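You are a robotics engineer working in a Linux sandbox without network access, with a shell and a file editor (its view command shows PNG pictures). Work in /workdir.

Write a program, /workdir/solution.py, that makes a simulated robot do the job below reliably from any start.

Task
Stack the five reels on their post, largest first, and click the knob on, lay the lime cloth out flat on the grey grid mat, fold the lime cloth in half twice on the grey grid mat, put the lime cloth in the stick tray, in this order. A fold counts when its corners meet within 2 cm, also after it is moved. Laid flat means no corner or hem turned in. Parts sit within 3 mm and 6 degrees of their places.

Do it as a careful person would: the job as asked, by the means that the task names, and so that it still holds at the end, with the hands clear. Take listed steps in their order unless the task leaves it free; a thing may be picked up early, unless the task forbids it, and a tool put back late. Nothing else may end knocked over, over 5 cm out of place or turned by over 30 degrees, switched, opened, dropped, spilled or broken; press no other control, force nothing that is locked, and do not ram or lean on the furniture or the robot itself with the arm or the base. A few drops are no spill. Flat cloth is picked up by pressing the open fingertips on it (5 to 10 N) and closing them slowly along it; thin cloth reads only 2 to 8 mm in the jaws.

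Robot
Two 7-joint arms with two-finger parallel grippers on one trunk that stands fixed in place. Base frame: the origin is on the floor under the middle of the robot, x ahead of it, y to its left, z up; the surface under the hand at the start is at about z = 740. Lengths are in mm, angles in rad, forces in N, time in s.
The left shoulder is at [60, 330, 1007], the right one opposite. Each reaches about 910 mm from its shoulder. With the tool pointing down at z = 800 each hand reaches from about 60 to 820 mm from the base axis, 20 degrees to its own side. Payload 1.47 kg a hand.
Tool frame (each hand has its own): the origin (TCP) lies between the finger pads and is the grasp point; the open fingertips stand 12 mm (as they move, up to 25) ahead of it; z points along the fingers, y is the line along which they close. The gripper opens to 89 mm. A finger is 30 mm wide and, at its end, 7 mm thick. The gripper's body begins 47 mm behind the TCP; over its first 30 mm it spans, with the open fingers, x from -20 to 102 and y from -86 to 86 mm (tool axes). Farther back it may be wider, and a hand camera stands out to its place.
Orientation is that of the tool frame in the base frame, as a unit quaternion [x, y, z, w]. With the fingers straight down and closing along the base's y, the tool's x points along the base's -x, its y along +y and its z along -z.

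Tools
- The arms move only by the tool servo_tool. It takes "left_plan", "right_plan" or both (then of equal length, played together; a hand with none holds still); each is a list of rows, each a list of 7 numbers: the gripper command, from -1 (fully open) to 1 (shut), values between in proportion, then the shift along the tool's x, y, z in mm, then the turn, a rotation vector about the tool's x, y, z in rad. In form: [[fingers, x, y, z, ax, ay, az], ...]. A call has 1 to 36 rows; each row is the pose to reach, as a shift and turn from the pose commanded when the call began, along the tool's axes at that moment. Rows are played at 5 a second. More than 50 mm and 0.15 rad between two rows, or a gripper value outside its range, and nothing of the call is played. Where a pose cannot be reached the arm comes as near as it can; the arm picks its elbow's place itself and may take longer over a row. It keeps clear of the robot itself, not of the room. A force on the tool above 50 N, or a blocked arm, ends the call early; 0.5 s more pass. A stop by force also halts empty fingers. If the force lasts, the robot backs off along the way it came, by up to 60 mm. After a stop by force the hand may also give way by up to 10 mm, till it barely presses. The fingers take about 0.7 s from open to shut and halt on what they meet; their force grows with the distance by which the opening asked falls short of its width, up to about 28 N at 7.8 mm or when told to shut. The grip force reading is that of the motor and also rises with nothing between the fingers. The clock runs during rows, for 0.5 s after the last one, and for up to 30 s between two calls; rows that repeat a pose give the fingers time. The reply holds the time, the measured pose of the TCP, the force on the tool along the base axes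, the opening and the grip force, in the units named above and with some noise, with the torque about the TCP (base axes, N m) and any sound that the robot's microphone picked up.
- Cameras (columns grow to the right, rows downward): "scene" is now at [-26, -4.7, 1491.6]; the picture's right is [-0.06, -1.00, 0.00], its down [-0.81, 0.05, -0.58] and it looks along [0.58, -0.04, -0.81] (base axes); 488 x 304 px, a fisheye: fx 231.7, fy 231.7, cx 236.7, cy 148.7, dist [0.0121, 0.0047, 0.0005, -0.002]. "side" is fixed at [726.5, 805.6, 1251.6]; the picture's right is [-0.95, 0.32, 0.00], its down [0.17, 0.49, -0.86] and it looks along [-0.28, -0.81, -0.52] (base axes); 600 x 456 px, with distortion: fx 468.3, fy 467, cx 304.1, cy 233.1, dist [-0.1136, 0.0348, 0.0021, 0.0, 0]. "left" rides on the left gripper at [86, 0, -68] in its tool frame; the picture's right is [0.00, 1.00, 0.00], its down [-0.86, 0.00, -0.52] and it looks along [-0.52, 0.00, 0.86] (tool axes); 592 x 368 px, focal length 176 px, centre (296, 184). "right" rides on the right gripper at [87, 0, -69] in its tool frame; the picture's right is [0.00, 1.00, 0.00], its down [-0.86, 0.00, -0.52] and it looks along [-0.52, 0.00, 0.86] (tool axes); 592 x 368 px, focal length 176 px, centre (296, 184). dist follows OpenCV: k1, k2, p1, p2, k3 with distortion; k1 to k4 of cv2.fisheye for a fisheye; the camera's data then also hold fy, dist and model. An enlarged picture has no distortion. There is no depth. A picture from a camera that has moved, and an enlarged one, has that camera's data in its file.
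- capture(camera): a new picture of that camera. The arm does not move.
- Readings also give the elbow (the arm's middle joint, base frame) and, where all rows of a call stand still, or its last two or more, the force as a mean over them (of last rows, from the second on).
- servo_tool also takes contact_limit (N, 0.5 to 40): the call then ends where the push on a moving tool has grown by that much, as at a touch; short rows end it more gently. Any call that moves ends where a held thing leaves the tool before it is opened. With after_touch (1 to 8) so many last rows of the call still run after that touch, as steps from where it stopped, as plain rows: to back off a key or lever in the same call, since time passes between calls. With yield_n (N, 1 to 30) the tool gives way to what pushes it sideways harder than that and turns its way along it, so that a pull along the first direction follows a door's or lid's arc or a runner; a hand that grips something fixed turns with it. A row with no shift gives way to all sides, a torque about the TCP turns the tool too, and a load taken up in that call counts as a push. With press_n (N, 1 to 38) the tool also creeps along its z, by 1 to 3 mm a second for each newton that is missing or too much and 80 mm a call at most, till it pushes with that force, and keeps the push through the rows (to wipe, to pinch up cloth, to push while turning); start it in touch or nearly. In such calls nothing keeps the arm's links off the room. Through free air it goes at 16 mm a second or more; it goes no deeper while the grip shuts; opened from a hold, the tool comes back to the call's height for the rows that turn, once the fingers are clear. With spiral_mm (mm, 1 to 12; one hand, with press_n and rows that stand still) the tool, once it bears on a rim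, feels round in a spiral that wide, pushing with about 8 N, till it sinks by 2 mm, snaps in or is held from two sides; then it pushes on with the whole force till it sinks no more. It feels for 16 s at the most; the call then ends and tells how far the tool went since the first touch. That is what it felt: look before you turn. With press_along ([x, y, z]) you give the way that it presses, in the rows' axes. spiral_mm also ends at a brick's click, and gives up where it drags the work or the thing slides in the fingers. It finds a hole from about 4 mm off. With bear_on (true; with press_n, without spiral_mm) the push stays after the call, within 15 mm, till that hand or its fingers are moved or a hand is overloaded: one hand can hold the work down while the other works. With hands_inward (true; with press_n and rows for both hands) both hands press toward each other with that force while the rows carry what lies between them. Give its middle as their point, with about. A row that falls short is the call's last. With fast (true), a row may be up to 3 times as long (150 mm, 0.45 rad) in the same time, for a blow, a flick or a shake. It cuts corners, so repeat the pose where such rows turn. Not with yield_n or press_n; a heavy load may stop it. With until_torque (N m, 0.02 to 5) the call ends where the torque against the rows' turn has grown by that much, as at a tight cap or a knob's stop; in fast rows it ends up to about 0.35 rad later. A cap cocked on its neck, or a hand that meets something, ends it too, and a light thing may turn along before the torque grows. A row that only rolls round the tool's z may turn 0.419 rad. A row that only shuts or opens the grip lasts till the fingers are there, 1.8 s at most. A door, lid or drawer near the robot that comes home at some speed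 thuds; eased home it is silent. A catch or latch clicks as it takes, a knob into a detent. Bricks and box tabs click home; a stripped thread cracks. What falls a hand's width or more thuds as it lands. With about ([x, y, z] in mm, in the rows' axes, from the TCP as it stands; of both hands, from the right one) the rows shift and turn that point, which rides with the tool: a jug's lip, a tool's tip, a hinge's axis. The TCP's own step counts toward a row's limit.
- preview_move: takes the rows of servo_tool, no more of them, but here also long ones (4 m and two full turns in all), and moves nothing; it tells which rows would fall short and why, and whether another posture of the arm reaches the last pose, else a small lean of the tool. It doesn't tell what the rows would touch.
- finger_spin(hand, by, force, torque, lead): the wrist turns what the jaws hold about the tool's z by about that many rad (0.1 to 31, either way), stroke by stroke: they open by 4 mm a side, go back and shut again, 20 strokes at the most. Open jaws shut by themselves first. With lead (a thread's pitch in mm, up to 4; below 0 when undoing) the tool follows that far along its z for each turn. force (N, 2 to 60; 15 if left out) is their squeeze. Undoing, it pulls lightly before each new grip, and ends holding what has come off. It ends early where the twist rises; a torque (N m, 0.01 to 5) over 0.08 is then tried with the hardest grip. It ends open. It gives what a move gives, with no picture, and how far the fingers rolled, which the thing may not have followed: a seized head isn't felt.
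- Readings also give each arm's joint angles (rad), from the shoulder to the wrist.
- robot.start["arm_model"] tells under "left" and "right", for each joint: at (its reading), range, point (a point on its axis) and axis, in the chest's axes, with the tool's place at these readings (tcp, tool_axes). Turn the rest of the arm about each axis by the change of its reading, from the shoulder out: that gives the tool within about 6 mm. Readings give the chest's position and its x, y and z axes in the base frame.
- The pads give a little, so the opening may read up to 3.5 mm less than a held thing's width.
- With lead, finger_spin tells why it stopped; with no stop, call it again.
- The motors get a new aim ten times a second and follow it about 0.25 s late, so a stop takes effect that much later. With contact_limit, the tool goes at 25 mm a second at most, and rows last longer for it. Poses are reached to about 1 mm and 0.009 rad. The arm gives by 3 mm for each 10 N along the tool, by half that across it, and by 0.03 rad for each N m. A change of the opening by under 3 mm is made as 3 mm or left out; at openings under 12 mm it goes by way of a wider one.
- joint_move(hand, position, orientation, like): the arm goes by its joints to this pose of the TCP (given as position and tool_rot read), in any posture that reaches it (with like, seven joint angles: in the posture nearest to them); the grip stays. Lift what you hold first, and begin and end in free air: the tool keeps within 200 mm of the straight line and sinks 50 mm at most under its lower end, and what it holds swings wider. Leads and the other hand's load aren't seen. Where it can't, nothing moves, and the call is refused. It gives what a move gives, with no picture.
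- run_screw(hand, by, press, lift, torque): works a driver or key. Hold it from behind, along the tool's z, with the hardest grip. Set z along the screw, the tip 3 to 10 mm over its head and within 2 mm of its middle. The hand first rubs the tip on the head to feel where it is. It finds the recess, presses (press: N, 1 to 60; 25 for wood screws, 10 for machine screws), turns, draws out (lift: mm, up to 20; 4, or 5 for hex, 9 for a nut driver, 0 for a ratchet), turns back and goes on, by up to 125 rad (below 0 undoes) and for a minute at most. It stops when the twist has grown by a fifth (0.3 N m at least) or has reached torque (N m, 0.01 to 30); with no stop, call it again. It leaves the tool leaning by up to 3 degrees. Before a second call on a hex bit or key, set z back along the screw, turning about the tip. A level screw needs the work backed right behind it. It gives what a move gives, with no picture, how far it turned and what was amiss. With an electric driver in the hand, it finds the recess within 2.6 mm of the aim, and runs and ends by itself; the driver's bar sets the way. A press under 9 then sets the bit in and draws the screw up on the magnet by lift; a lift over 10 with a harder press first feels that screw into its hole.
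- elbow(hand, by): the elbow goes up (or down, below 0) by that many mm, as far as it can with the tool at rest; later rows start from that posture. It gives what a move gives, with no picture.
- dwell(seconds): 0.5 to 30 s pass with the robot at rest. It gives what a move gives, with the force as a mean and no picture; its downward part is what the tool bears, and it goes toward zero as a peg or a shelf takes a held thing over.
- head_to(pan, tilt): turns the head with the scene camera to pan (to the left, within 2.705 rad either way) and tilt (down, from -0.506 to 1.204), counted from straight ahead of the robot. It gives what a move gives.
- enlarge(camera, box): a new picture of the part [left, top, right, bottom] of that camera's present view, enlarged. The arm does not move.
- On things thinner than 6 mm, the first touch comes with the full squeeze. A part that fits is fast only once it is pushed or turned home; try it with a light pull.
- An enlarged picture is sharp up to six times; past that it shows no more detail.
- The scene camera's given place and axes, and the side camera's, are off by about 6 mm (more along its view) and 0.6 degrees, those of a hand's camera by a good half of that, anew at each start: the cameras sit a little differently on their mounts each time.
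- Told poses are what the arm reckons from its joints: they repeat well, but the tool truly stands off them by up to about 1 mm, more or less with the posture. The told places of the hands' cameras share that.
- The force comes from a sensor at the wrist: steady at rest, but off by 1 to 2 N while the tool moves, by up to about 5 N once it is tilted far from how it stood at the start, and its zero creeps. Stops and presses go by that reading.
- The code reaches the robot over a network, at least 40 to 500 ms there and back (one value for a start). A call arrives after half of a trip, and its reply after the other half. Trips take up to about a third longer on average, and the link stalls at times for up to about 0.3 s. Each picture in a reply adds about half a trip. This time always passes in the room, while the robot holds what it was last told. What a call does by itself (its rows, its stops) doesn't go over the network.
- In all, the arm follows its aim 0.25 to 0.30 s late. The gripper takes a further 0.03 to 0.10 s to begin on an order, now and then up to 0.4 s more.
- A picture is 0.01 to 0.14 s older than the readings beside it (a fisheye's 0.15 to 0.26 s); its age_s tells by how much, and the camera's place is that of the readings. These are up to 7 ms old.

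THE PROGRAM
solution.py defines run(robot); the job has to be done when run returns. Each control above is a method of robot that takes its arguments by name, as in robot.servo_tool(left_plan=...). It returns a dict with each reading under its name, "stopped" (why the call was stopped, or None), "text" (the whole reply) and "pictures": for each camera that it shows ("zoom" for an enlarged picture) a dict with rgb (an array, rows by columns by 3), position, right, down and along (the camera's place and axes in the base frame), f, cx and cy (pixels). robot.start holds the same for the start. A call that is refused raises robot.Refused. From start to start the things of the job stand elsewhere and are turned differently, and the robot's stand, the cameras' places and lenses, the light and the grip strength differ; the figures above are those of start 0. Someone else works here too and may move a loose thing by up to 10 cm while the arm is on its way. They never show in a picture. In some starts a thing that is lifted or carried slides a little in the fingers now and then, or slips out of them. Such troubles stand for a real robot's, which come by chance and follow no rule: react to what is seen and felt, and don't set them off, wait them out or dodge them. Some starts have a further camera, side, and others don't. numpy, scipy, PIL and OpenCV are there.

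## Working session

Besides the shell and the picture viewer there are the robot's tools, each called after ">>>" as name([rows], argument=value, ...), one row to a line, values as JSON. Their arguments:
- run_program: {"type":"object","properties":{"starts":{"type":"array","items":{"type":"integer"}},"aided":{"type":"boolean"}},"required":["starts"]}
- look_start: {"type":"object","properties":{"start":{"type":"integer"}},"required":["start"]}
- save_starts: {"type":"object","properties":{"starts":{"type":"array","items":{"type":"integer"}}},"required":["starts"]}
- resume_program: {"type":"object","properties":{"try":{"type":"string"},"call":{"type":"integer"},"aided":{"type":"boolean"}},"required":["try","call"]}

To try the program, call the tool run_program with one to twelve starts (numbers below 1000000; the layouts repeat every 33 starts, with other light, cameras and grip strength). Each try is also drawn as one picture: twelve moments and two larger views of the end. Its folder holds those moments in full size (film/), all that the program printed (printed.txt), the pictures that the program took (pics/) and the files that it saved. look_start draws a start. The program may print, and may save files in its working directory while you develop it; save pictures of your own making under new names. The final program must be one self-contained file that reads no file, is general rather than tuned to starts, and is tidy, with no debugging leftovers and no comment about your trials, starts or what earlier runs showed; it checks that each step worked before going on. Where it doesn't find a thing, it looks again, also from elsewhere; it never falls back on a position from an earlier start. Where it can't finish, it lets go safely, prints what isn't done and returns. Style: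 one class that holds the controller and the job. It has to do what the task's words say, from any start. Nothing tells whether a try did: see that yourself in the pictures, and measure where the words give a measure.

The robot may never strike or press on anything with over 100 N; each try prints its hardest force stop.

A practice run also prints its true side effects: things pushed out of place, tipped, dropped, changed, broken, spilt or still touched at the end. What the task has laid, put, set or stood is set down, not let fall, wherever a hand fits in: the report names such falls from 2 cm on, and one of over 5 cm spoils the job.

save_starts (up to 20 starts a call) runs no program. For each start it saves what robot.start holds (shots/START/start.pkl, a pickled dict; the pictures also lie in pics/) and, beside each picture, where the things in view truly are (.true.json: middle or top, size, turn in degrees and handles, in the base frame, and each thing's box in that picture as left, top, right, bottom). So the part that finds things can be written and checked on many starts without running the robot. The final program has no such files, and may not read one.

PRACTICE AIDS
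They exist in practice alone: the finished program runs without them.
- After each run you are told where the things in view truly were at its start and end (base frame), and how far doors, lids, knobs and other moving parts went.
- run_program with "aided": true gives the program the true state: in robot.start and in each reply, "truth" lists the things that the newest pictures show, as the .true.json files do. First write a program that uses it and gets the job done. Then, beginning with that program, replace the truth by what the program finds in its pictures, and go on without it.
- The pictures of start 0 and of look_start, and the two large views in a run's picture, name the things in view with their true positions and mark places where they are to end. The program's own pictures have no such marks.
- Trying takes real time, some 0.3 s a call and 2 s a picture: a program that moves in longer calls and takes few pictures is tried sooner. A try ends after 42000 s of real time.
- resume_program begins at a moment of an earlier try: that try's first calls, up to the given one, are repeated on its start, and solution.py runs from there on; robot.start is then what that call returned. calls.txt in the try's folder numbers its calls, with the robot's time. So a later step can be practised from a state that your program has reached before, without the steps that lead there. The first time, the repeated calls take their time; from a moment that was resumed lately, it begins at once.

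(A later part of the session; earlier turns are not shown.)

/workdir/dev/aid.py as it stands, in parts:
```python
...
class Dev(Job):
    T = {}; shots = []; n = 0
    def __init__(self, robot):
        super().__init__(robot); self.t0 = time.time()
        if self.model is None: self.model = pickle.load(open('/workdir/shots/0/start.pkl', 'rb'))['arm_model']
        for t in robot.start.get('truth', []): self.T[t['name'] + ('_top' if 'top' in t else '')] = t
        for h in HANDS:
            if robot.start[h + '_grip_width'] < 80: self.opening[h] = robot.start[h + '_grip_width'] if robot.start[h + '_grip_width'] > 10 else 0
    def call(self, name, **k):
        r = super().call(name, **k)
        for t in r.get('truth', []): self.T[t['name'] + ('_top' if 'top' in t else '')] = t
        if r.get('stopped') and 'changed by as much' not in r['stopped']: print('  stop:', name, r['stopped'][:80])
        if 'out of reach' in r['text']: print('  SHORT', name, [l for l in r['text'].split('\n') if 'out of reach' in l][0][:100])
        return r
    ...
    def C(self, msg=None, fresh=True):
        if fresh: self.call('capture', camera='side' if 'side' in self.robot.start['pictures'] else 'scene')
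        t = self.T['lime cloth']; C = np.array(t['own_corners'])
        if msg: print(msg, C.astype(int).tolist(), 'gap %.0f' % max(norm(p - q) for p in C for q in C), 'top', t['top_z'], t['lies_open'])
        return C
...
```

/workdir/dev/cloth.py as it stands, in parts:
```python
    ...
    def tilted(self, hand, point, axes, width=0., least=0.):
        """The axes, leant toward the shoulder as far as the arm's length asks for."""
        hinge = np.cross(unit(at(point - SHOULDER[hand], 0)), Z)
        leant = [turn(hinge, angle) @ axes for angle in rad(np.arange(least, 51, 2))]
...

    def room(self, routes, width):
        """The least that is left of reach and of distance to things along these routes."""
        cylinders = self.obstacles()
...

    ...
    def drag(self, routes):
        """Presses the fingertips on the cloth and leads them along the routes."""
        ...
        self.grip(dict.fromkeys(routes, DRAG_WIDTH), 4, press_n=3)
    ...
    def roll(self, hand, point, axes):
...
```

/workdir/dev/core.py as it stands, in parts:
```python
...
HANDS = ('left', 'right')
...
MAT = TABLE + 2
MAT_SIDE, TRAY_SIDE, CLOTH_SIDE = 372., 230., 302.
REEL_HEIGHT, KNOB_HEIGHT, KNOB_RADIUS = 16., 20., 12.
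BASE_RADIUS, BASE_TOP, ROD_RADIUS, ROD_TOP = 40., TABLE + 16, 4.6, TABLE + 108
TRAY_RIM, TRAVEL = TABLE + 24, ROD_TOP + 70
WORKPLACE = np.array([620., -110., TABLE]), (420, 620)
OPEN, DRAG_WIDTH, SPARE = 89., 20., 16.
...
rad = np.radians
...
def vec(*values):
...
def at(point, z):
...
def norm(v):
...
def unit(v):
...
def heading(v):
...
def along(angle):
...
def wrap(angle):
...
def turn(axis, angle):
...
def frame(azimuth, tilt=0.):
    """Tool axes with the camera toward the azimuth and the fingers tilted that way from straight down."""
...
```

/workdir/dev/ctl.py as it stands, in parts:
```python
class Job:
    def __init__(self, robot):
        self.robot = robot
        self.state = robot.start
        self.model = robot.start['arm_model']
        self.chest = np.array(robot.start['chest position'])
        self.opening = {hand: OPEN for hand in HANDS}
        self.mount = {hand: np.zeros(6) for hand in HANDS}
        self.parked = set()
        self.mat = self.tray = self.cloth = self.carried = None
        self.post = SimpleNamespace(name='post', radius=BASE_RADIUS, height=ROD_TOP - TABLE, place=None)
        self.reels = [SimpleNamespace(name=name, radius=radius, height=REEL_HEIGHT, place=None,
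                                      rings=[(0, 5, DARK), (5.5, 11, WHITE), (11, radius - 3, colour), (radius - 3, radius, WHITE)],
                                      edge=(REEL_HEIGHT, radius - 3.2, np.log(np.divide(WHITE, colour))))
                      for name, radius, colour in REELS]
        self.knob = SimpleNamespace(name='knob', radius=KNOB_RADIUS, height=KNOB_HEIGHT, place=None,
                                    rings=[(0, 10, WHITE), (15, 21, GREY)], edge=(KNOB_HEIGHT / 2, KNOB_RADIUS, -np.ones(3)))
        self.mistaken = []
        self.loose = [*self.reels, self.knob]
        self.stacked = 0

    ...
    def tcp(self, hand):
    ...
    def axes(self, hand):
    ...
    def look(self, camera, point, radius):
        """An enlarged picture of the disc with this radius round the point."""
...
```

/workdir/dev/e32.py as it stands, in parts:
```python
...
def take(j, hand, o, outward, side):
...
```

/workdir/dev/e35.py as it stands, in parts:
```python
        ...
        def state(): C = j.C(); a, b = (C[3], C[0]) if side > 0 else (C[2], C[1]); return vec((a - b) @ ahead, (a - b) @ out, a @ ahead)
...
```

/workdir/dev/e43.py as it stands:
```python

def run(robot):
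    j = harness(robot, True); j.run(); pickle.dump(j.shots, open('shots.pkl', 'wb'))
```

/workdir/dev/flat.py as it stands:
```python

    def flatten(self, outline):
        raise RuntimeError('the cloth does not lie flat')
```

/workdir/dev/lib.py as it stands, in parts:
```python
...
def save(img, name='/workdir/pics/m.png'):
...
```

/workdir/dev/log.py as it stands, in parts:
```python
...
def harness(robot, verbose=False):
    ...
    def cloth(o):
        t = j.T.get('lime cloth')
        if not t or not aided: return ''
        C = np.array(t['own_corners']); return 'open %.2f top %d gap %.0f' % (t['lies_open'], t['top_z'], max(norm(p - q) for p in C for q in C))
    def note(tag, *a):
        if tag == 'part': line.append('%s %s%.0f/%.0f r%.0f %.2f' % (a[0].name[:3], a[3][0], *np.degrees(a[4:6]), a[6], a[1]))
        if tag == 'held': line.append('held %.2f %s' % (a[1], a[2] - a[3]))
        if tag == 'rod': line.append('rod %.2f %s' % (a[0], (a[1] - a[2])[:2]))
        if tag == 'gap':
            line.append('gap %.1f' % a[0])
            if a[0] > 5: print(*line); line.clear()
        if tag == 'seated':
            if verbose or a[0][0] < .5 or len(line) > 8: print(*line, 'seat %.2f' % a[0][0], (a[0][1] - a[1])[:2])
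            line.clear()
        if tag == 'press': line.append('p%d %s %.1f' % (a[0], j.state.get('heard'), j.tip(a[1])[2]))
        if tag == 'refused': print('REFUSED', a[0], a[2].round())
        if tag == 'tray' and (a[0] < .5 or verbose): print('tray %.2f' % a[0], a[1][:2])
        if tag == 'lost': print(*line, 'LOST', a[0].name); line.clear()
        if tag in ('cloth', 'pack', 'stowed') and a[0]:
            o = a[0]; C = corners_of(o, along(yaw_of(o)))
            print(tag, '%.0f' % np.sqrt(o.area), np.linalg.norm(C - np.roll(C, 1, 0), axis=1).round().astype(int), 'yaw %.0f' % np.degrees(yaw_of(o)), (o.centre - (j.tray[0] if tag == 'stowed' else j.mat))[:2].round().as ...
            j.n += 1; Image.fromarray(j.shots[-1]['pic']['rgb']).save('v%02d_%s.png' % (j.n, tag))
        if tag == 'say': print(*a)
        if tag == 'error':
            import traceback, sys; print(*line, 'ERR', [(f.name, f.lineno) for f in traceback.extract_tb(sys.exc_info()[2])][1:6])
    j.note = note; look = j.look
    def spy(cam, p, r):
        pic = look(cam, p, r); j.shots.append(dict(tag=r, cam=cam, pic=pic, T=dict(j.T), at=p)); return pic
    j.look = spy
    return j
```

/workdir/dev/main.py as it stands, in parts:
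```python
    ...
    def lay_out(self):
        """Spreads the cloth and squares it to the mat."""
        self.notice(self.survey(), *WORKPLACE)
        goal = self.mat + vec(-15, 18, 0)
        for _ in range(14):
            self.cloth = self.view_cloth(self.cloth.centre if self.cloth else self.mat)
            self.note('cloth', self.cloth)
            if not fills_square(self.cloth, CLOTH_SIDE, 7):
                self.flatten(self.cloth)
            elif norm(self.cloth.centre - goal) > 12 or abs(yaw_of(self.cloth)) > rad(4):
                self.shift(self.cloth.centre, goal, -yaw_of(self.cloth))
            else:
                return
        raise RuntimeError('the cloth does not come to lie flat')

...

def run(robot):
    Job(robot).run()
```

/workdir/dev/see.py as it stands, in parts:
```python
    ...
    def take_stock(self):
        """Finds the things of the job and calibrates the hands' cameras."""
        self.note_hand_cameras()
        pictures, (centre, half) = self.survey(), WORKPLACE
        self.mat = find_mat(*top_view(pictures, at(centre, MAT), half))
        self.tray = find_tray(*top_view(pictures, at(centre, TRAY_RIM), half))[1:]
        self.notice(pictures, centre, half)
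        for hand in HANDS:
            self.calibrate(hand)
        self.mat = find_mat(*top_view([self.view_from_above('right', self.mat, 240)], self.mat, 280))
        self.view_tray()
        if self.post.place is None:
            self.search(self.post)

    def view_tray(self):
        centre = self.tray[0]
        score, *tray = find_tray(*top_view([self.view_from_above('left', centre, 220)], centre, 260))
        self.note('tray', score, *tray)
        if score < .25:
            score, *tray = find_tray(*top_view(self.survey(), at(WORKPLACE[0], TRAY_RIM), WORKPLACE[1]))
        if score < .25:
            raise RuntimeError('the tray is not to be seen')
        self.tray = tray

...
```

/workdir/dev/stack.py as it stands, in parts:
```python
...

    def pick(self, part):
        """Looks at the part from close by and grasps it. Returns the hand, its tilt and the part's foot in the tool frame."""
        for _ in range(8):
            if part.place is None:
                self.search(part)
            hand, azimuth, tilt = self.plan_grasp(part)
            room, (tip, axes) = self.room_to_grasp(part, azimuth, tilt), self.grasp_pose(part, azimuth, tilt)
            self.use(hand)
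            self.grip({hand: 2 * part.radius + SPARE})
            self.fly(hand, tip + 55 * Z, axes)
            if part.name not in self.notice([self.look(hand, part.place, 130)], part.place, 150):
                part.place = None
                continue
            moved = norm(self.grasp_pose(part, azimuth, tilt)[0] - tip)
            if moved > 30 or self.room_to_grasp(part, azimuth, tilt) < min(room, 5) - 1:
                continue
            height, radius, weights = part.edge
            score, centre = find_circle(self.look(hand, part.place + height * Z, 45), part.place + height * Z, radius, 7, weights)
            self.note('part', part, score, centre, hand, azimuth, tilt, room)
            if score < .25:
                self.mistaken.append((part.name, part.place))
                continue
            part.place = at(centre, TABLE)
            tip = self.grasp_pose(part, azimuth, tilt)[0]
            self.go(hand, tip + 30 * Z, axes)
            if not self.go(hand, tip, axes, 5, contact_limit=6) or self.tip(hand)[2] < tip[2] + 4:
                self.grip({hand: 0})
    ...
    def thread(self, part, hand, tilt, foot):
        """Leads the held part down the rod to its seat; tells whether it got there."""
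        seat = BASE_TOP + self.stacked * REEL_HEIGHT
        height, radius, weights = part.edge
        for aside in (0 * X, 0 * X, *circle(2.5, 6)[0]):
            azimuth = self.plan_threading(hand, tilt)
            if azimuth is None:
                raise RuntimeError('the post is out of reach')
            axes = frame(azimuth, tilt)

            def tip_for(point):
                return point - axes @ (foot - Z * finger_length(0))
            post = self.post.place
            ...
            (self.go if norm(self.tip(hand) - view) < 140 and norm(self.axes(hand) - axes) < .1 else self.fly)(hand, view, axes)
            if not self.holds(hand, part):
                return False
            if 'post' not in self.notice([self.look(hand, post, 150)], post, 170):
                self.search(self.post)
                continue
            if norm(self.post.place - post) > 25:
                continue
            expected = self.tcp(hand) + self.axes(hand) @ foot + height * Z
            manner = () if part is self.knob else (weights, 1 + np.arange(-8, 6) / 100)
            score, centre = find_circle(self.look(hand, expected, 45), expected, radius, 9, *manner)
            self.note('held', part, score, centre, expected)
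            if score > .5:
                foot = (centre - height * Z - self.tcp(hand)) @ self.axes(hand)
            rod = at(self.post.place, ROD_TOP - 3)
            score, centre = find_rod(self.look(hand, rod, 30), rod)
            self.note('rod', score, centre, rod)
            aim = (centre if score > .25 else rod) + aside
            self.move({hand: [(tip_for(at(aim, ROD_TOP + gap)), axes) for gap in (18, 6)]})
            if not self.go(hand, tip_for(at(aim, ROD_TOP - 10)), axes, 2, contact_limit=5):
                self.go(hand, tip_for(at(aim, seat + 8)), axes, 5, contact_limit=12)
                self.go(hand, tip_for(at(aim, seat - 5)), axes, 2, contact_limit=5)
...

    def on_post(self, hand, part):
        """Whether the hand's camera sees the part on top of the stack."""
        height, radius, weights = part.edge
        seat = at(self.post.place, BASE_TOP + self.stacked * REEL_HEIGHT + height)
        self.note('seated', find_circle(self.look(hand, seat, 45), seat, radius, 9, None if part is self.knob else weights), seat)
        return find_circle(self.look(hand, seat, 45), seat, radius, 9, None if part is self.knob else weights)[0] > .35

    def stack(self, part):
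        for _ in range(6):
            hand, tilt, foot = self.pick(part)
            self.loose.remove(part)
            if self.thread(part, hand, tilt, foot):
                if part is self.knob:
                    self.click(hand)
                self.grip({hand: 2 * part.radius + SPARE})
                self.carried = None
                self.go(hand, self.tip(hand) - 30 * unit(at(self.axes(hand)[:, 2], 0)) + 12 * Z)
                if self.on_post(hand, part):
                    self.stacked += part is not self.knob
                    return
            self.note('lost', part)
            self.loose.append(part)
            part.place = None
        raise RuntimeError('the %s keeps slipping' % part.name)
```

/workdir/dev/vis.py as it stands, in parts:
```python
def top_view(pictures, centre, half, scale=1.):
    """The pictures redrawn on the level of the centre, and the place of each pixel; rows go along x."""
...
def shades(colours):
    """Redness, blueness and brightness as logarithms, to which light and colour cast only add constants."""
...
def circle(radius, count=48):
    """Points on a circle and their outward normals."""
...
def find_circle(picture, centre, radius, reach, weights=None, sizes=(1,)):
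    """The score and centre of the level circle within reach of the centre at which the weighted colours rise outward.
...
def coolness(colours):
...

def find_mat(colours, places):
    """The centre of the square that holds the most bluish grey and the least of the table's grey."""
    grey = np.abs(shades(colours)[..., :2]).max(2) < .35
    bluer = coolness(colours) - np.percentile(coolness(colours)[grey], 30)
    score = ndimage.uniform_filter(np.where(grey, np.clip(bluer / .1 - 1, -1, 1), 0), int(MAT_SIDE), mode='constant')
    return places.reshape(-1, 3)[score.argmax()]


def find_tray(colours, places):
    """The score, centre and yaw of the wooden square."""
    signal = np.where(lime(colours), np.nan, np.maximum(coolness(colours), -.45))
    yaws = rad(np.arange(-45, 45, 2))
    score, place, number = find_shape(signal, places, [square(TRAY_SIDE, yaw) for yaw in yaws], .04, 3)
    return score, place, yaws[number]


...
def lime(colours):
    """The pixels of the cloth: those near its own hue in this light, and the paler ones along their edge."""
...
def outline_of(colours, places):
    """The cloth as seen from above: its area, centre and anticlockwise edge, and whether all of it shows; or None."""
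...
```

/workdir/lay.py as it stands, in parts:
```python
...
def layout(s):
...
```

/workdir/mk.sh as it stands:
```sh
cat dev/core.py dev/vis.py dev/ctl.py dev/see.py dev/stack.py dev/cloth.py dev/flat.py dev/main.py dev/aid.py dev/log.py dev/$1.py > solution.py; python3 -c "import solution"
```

View /workdir/pics/m.png

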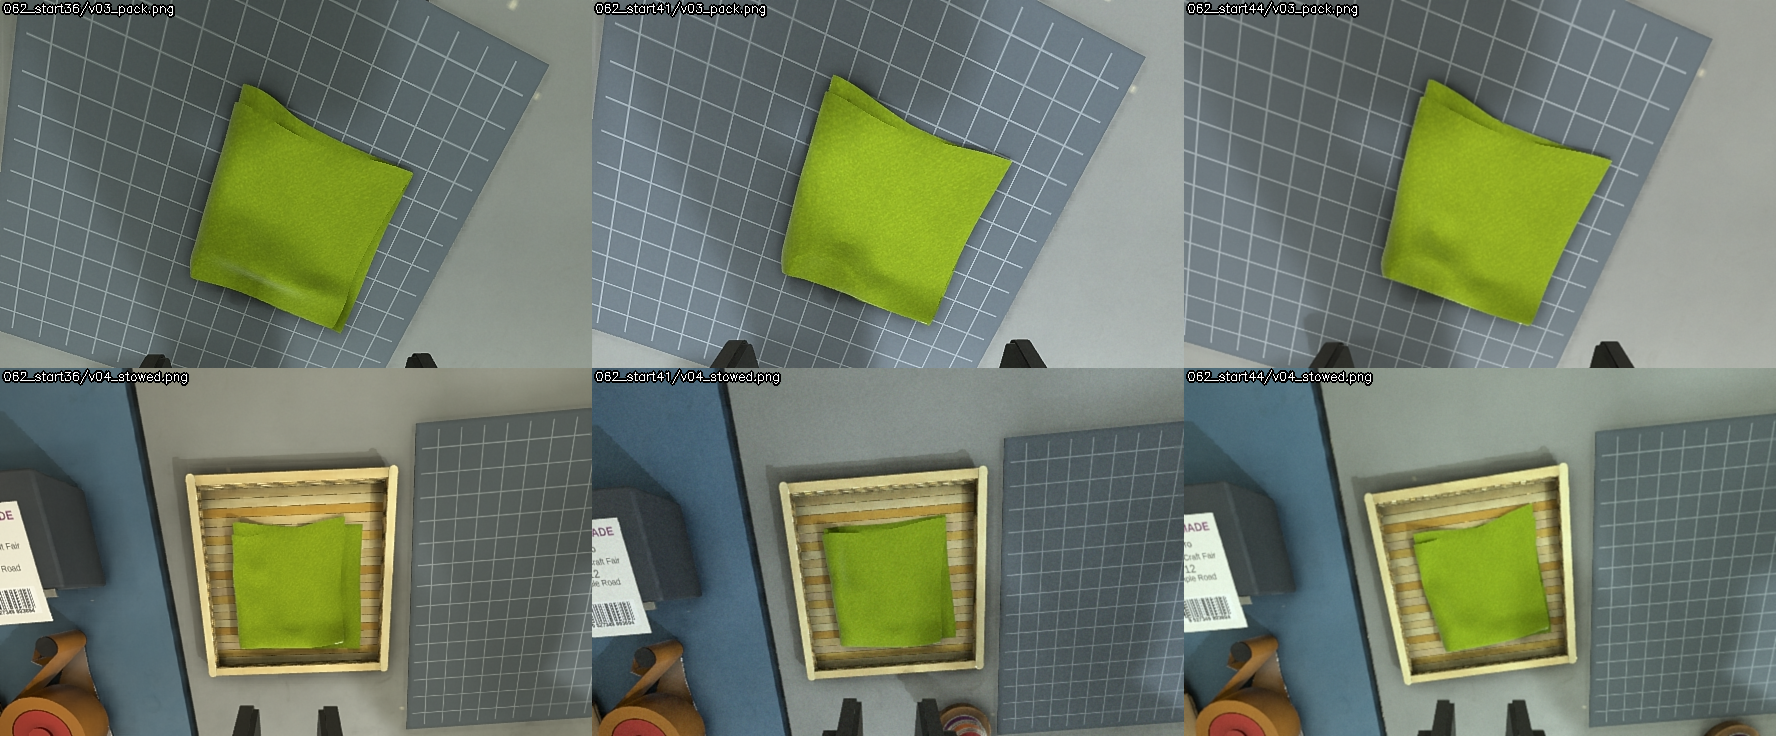

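```bash
cd /workdir && python3 - <<'E'
s=open('dev/vis.py').read()
old=s[s.index("def find_mat("):s.index("def find_tray(")]
new='''def find_mat(colours, places):
    """The centre of the square that holds the most bluish grey and nothing else but the cloth."""
    grey = np.abs(shades(colours)[..., :2]).max(2) < .35
    bluer = coolness(colours) - np.percentile(coolness(colours)[grey], 30)
    vote = np.where(grey, np.interp(bluer, [0, .18, .36, .5], [-1, 1, 1, -1]), -1)
    score = ndimage.uniform_filter(np.where(lime(colours), .3, vote), int(MAT_SIDE), mode='constant', cval=-1)
    return places.reshape(-1, 3)[score.argmax()]


'''
s=s.replace(old,new)
s=s.replace("def find_tray(colours, places):","def find_tray(colours, places, step):").replace("for yaw in yaws], .04, 3)","for yaw in yaws], .04, step)")
open('dev/vis.py','w').write(s)
s=open('dev/see.py').read()
s=s.replace("at(centre, TRAY_RIM), half))[1:]","at(centre, TRAY_RIM), half), 5)[1:]").replace("centre, 260))\n        self.note('tray'","centre, 260), 3)\n        self.note('tray'").replace("WORKPLACE[1]))\n        if score < .25","WORKPLACE[1]), 5)\n        if score < .25")
s=s.replace("        if score < .25:\n            score, *tray","        if score < .4:\n            score, *tray").replace("        if score < .25:\n            raise","        if score < .33:\n            raise")
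open('dev/see.py','w').write(s)
s=open('dev/stack.py').read()
s=s.replace('''            height, radius, weights = part.edge
            score, centre = find_circle(self.look(hand, part.place + height * Z, 45), part.place + height * Z, radius, 7, weights)
''','''            score, centre = self.measure(hand, part, part.place)
''')
s=s.replace('''        height, radius, weights = part.edge
        for aside''','''        for aside''')
s=s.replace('''            expected = self.tcp(hand) + self.axes(hand) @ foot + height * Z
            manner = () if part is self.knob else (weights, 1 + np.arange(-8, 6) / 100)
            score, centre = find_circle(self.look(hand, expected, 45), expected, radius, 9, *manner)
''','''            expected = self.tcp(hand) + self.axes(hand) @ foot
            score, centre = self.measure(hand, part, expected)
''').replace("foot = (centre - height * Z - self.tcp(hand))","foot = (centre - self.tcp(hand))")
old=s[s.index("    def on_post("):s.index("    def stack(")]
s=s.replace(old,'')
s=s.replace('''                if self.on_post(hand, part):
''','''                score, centre = self.measure(hand, part, self.seat())
                self.note('seated', (score, centre), self.seat())
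                if score > .3 and norm((centre - self.seat())[:2]) < 7:
''')
s=s.replace('''    def pick(self, part):''','''    def measure(self, hand, part, foot):
        """How surely the hand's camera sees the part standing near this foot point, and its foot as seen."""
        height, radius, weights = part.edge
        sizes = (1,) if part is self.knob else 1 + np.arange(-8, 6) / 100
        score, centre = find_circle(self.look(hand, foot + height * Z, 45), foot + height * Z, radius, 9, weights, sizes)
        return score, centre - height * Z

    def seat(self):
        """Where the next part's foot comes to rest."""
        return at(self.post.place, BASE_TOP + self.stacked * REEL_HEIGHT)

    def pick(self, part):''')
s=s.replace("        seat = BASE_TOP + self.stacked * REEL_HEIGHT\n        for aside","        seat = self.seat()[2]\n        for aside")
open('dev/stack.py','w').write(s)
s=open('dev/ctl.py').read()
s=s.replace("edge=(KNOB_HEIGHT / 2, KNOB_RADIUS, -np.ones(3))","edge=(KNOB_HEIGHT / 2, KNOB_RADIUS, None)")
open('dev/ctl.py','w').write(s)
E
cat > /tmp/k.py <<'E'
exec(open('/workdir/dev/lib.py').read())
from lay import layout
for f in sorted(glob.glob('runs/058_*/shots.pkl')+glob.glob('runs/06[12]_*/shots.pkl')):
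    S=pickle.load(open(f,'rb')); sv=[s for s in S if s['tag'] in ('survey',260)][:6]; T=sv[-1]['T']; m=vec(*T['grey grid mat_top']['top'])
    pl=find_mat(*top_view([s['pic'] for s in sv],at(WORKPLACE[0],MAT),WORKPLACE[1]))
    h=[(find_mat(*top_view([s['pic']],m,280))-m)[:2] for s in S if s['tag'] in (240,'look')][:1]
    print((pl-m)[:2],*h,end=' | ')
    for s in S:
        if s['tag']==45 and 'post knob' in s['T'] and norm(s['at']-s['T']['post knob']['centre'])<15:
            k=vec(*s['T']['post knob']['centre']); print('K',*['%.2f%s'%(a,(b-k)[:2]) for a,b in (find_circle(s['pic'],s['at'],12,9,w) for w in (None,-np.ones(3)))],end=' ')
    print()
print()
for s in range(40):
    p=pickle.load(open(f'shots/{s}/start.pkl','rb'))['pictures']['scene']; p=dict(p,position=np.array(p['position']),axes=np.array([p['right'],p['down'],p['along']]).T)
    print((find_mat(*top_view([p],at(WORKPLACE[0],MAT),WORKPLACE[1]))-layout(s%33)['grey grid mat_top']['top'])[:2].astype(int),end='')
E
python3 /tmp/k.py
```

```text
[-17.   2.] [-2.  1.] | 
[ 8. 14.] [7. 1.] | 
[10. -5.] [3. 0.] | 
[3. 5.] [3. 2.] | 
[-6. 17.] [2. 0.] | 
[-1.  2.] [ 1. -1.] | 
[1. 2.] [ 3. -1.] | 
[-2.  7.] [1. 0.] | 
[15. 10.] [1. 0.] | 
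[  3. -17.] [ 1. -3.] | K 0.54[-2.  -1.5] 0.54[-2.2 -1.8] K 0.52[ 0.5 -1.3] 0.26[ 2.3 -2.1] K 0.58[ 0.3 -1.9] 0.23[ 1.8 -3.7] 
[9. 0.] [4. 0.] | K 0.58[-0.5  1. ] 0.58[-0.5  1. ] K 0.62[-0.6  0.3] 0.32[ 8.4 -6.7] 
[3. 5.] [3. 3.] | K 0.56[-0.2  1.2] 0.56[-0.2  1. ] K 0.65[ 0.9 -0.1] 0.20[-5.4 -8.4] 
[2. 2.] [1. 0.] | K 0.57[-1.5 -0.8] 0.57[-1.8 -1. ] K 0.45[-0.8 -2.2] 0.43[-0.5 -2.5] K 0.58[-0.8 -3.1] 0.27[ 1.  -6.1] K 0.57[-0.5 -3.4] 0.31[ 1.5 -6.4] K 0.59[-1.1 -3.7] 0.27[ 0.9 -6.9] K 0.56[-1.2 -3.2] 0.30[ 0.6 -6.2] K 0.59[-0.8 -3.5] 0.29[ 1.2 -6.8] K 0.57[-1.  -3.6] 0.31[ 1.  -6.4] K 0.59[-1.1 -3.9] 0.27[ 0.9 -7.1] K 0.57[-1.4 -3.3] 0.32[ 0.3 -6.3] 
[ -6. -11.] [0. 0.] | K 0.57[-1.  -0.8] 0.57[-1.  -0.8] K 0.59[-2.4 -0.7] 0.23[4.4 5.8] 
[ 6. -9.] [-1.  1.] | K 0.64[-3.5  0.5] 0.64[-3.5  0.5] K 0.64[-1.8 -1. ] 0.19[-4.3 -9. ] K 0.53[0.  0.8] 0.53[0.  0.5] K 0.53[0.  0.8] 0.52[0.  0.8] 
[16. -3.] [  94. -251.] | 
[ 3. -8.] [-1.  0.] | K 0.58[-3.8 -0.2] 0.58[-3.8 -0.2] K 0.53[-2.  -1.6] 0.22[-0.8 -3.1] K 0.40[ 0.  -0.5] 0.40[ 0.  -0.5] K 0.42[ 0.  -1.2] 0.40[ 0.2 -0.5] 
[19. -1.] [ 2. -1.] | K 0.53[-1.8 -1.2] 0.52[-1.8 -1.2] K 0.55[-0.8 -2.1] 0.23[2.2 3.6] K 0.39[ 1.2 -1.5] 0.37[ 1.5 -0.5] K 0.37[ 1.5 -0.5] 0.37[ 1.5 -0.5] 

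[-7  7][-17   3][11 -8][0 2][4 3][ 4 -3][-1  8][13 13][ 3 15][ 20 -15][-5 11][10 21][-2 13][5 2][  3 -14][-10   9][ 9 16][2 5][-2  4][15 -3][5 3][15 -1][7 4][-1 19][7 3][-4  0][-9 -3][-29   6][ 9 -1][ 3 -2][1 4][-6 -8][2 6][-8 24][ 8 -3][-4 -1][ 3 -9][11 -6][17 10][8 7]
```

```bash
cd /workdir && cat >> dev/vis.py <<'E'

def tips_of(outline):
    """The places where the outline bends sharply, each with its outward direction and its bend, anticlockwise."""
    edge = outline.edge
    before, after = edge - np.roll(edge, 22, 0), np.roll(edge, -22, 0) - edge
    bend = np.arctan2(np.cross(before, after)[:, 2], (before * after).sum(1))
    return [SimpleNamespace(place=at(edge[index], MAT), outward=unit(unit(before[index]) - unit(after[index])), bend=bend[index])
            for index in np.flatnonzero((bend == ndimage.maximum_filter1d(bend, 45, mode='wrap')) & (bend > rad(30)))]

E
cat > /tmp/k.py <<'E'
exec(open('/workdir/dev/lib.py').read())
S=pickle.load(open('runs/061_start14/shots.pkl','rb')); s=[s for s in S if s['tag']==240][0]
c,p=top_view([s['pic']],vec(685,-55,743),200); o=outline_of(c,p)
c2,p2=top_view([s['pic']],vec(685,-55,743),200,2); c2=np.nan_to_num(c2).copy()
for t in tips_of(o):
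    print(t.place,np.degrees(t.bend).round(),np.degrees(heading(t.outward)).round()); u=((t.place-p2[0,0])[:2]*2).astype(int); cv2.circle(c2,(int(u[1]),int(u[0])),4,(255,0,0),-1)
save(c2[::-1,::-1])
E
python3 /tmp/k.py
```

```text
[569.1 -46.  742. ] 38.0 -171.0
[ 591.7 -184.2  742. ] 86.0 -127.0
[ 778.4 -125.7  742. ] 85.0 -44.0
[772.4 -64.9 742. ] 100.0 65.0
[786.1 -61.  742. ] 124.0 -57.0
[778.3 -37.4 742. ] 107.0 71.0
[772.  -28.3 742. ] 73.0 -9.0
[717.3  62.9 742. ] 86.0 80.0
[552.9  17.3 742. ] 94.0 160.0
```

View /workdir/pics/m.png

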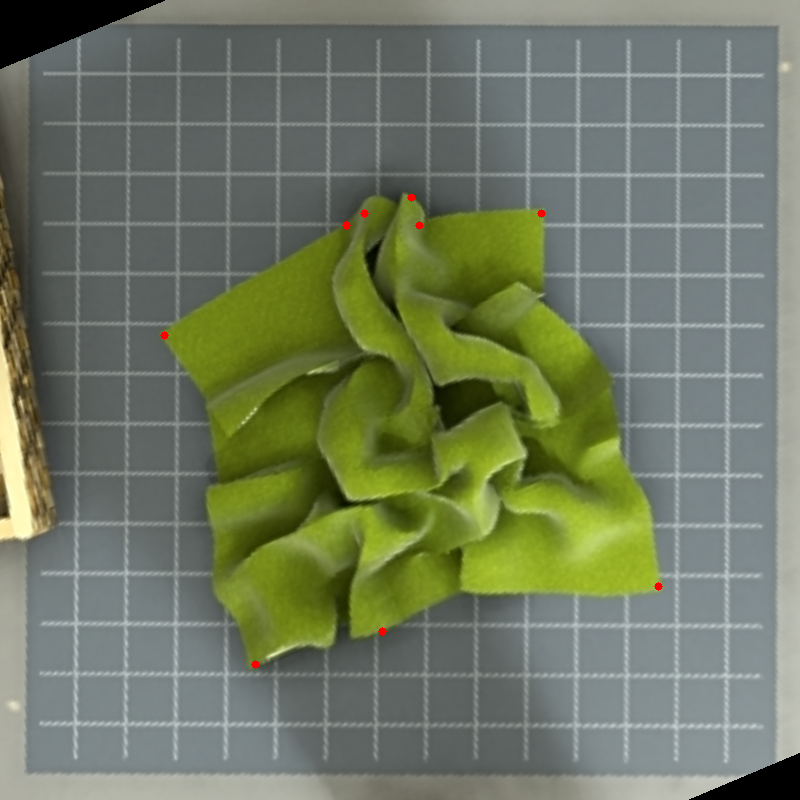

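```bash
cd /workdir && python3 - <<'E'
s=open('dev/vis.py').read()
s=s[:s.index("\ndef tips_of")]+'''
def tips_of(outline):
    """The four places where a rumpled outline reaches farthest, anticlockwise, and the ways in which they point."""
    reaches = outline.edge @ circle(1, 72)[1].T
    first = reaches.max(0).reshape(4, -1).sum(0).argmax()
    indices = reaches.argmax(0)[first::18]
    behind = [outline.edge.take(index + np.arange(-30, 31), 0, mode='wrap').mean(0) for index in indices]
    return outline.edge[indices], [unit(outline.edge[index] - point) for index, point in zip(indices, behind)]

'''
open('dev/vis.py','w').write(s)
open('dev/flat.py','w').write('''
    def flatten(self, outline, goal):
        """Presses on two opposite corners of the rumpled cloth and draws them out to where they belong."""
        tips, ways = tips_of(outline)
        quarters = np.arange(4) * np.pi / 2
        first = heading(sum(turn(Z, -quarter) @ (tip - tips.mean(0)) for tip, quarter in zip(tips, quarters)))
        angles = first + quarters - wrap(4 * first - np.pi) / 8
        pair = min((0, 2), (1, 3), key=lambda pair: norm(tips[pair[0]] - tips[pair[1]]))
        routes = {}
        for hand, k in zip(HANDS, sorted(pair, key=lambda k: -tips[k][1])):
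            ends = tips[k] - 32 * ways[k], goal + (CLOTH_SIDE / np.sqrt(2) - 28) * along(angles[k])
            swivel = np.clip(wrap(angles[k] - heading(ways[k])), -.6, .6)
            options = []
            for azimuth in rad([70, 45, 95, 20]) * (1 if hand == 'left' else -1):
                points = [(at(ends[0] + share * (ends[1] - ends[0]), MAT), share) for share in (0, .5, 1)]
                options.append([(point, self.tilted(hand, point, frame(azimuth + (share - .5) * swivel), DRAG_WIDTH))
                                for point, share in points])
            routes[hand] = max(options, key=lambda route: min(self.room({hand: route}, DRAG_WIDTH), 3))
        self.note('say', 'pull', [(h, r[0][0][:2].round(), r[-1][0][:2].round()) for h, r in routes.items()])
        self.drag(routes)
''')
s=open('dev/main.py').read()
s=s.replace("self.flatten(self.cloth)","self.flatten(self.cloth, goal)")
open('dev/main.py','w').write(s)
s=open('dev/log.py').read()
s=s.replace('''    j.look = spy
''','''    j.look = spy; lay = j.lay_out
    def lay_out():
        if not j.cloth: dump(j, 'lay')
        lay()
    j.lay_out = lay_out
''')
s+='''KEYS = 'model chest opening mount parked mat tray cloth post reels knob loose stacked hand_view head_view T'.split()
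def dump(j, name):
    d = {k: getattr(j, k) for k in KEYS}; d['state'] = {k: v for k, v in j.state.items() if k != 'pictures'}
    pickle.dump(d, open(name + '.pkl', 'wb')); print(name, 'at call', j.calls)
def restore(j, run, name='lay'):
    d = pickle.load(open('/workdir/runs/%s/%s.pkl' % (run, name), 'rb'))
    for k in KEYS: setattr(j, k, d[k])
'''
open('dev/log.py','w').write(s)
s=open('dev/aid.py').read()
s=s.replace("T = {}; shots = []; n = 0","T = {}; shots = []; n = 0; calls = 0").replace("        r = super().call(name, **k)\n","        self.calls += 1; r = super().call(name, **k)\n")
open('dev/aid.py','w').write(s)
s=open('dev/log.py').read()
s=s.replace("        if tag == 'say'","""        if tag == 'F1' and aided:
            j.call('capture', camera='scene'); C = np.array(j.T['lime cloth']['own_corners']); C = C[np.argsort(-C[:, 1])]; print('F1', (C - j.mat)[:, :2].round().astype(int).tolist())
        if tag == 'say'""")
s=s.replace("return 'open %.2f top %d gap %.0f' % (t['lies_open'], t['top_z'], max(norm(p - q) for p in C for q in C))","g = max(norm(p - q) for p in C for q in C); return 'open %.2f top %d gap %.0f %s' % (t['lies_open'], t['top_z'], g, (C[[0, 3, 2]] - C[1])[:, :2].astype(int).tolist() if g < 90 else '')")
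open('dev/log.py','w').write(s)
open('dev/e43.py','w').write('''
def run(robot):
    j = harness(robot); j.run(); pickle.dump(j.shots, open('shots.pkl', 'wb'))
''')
E
sh mk.sh e43
```

```text
(no output)
```

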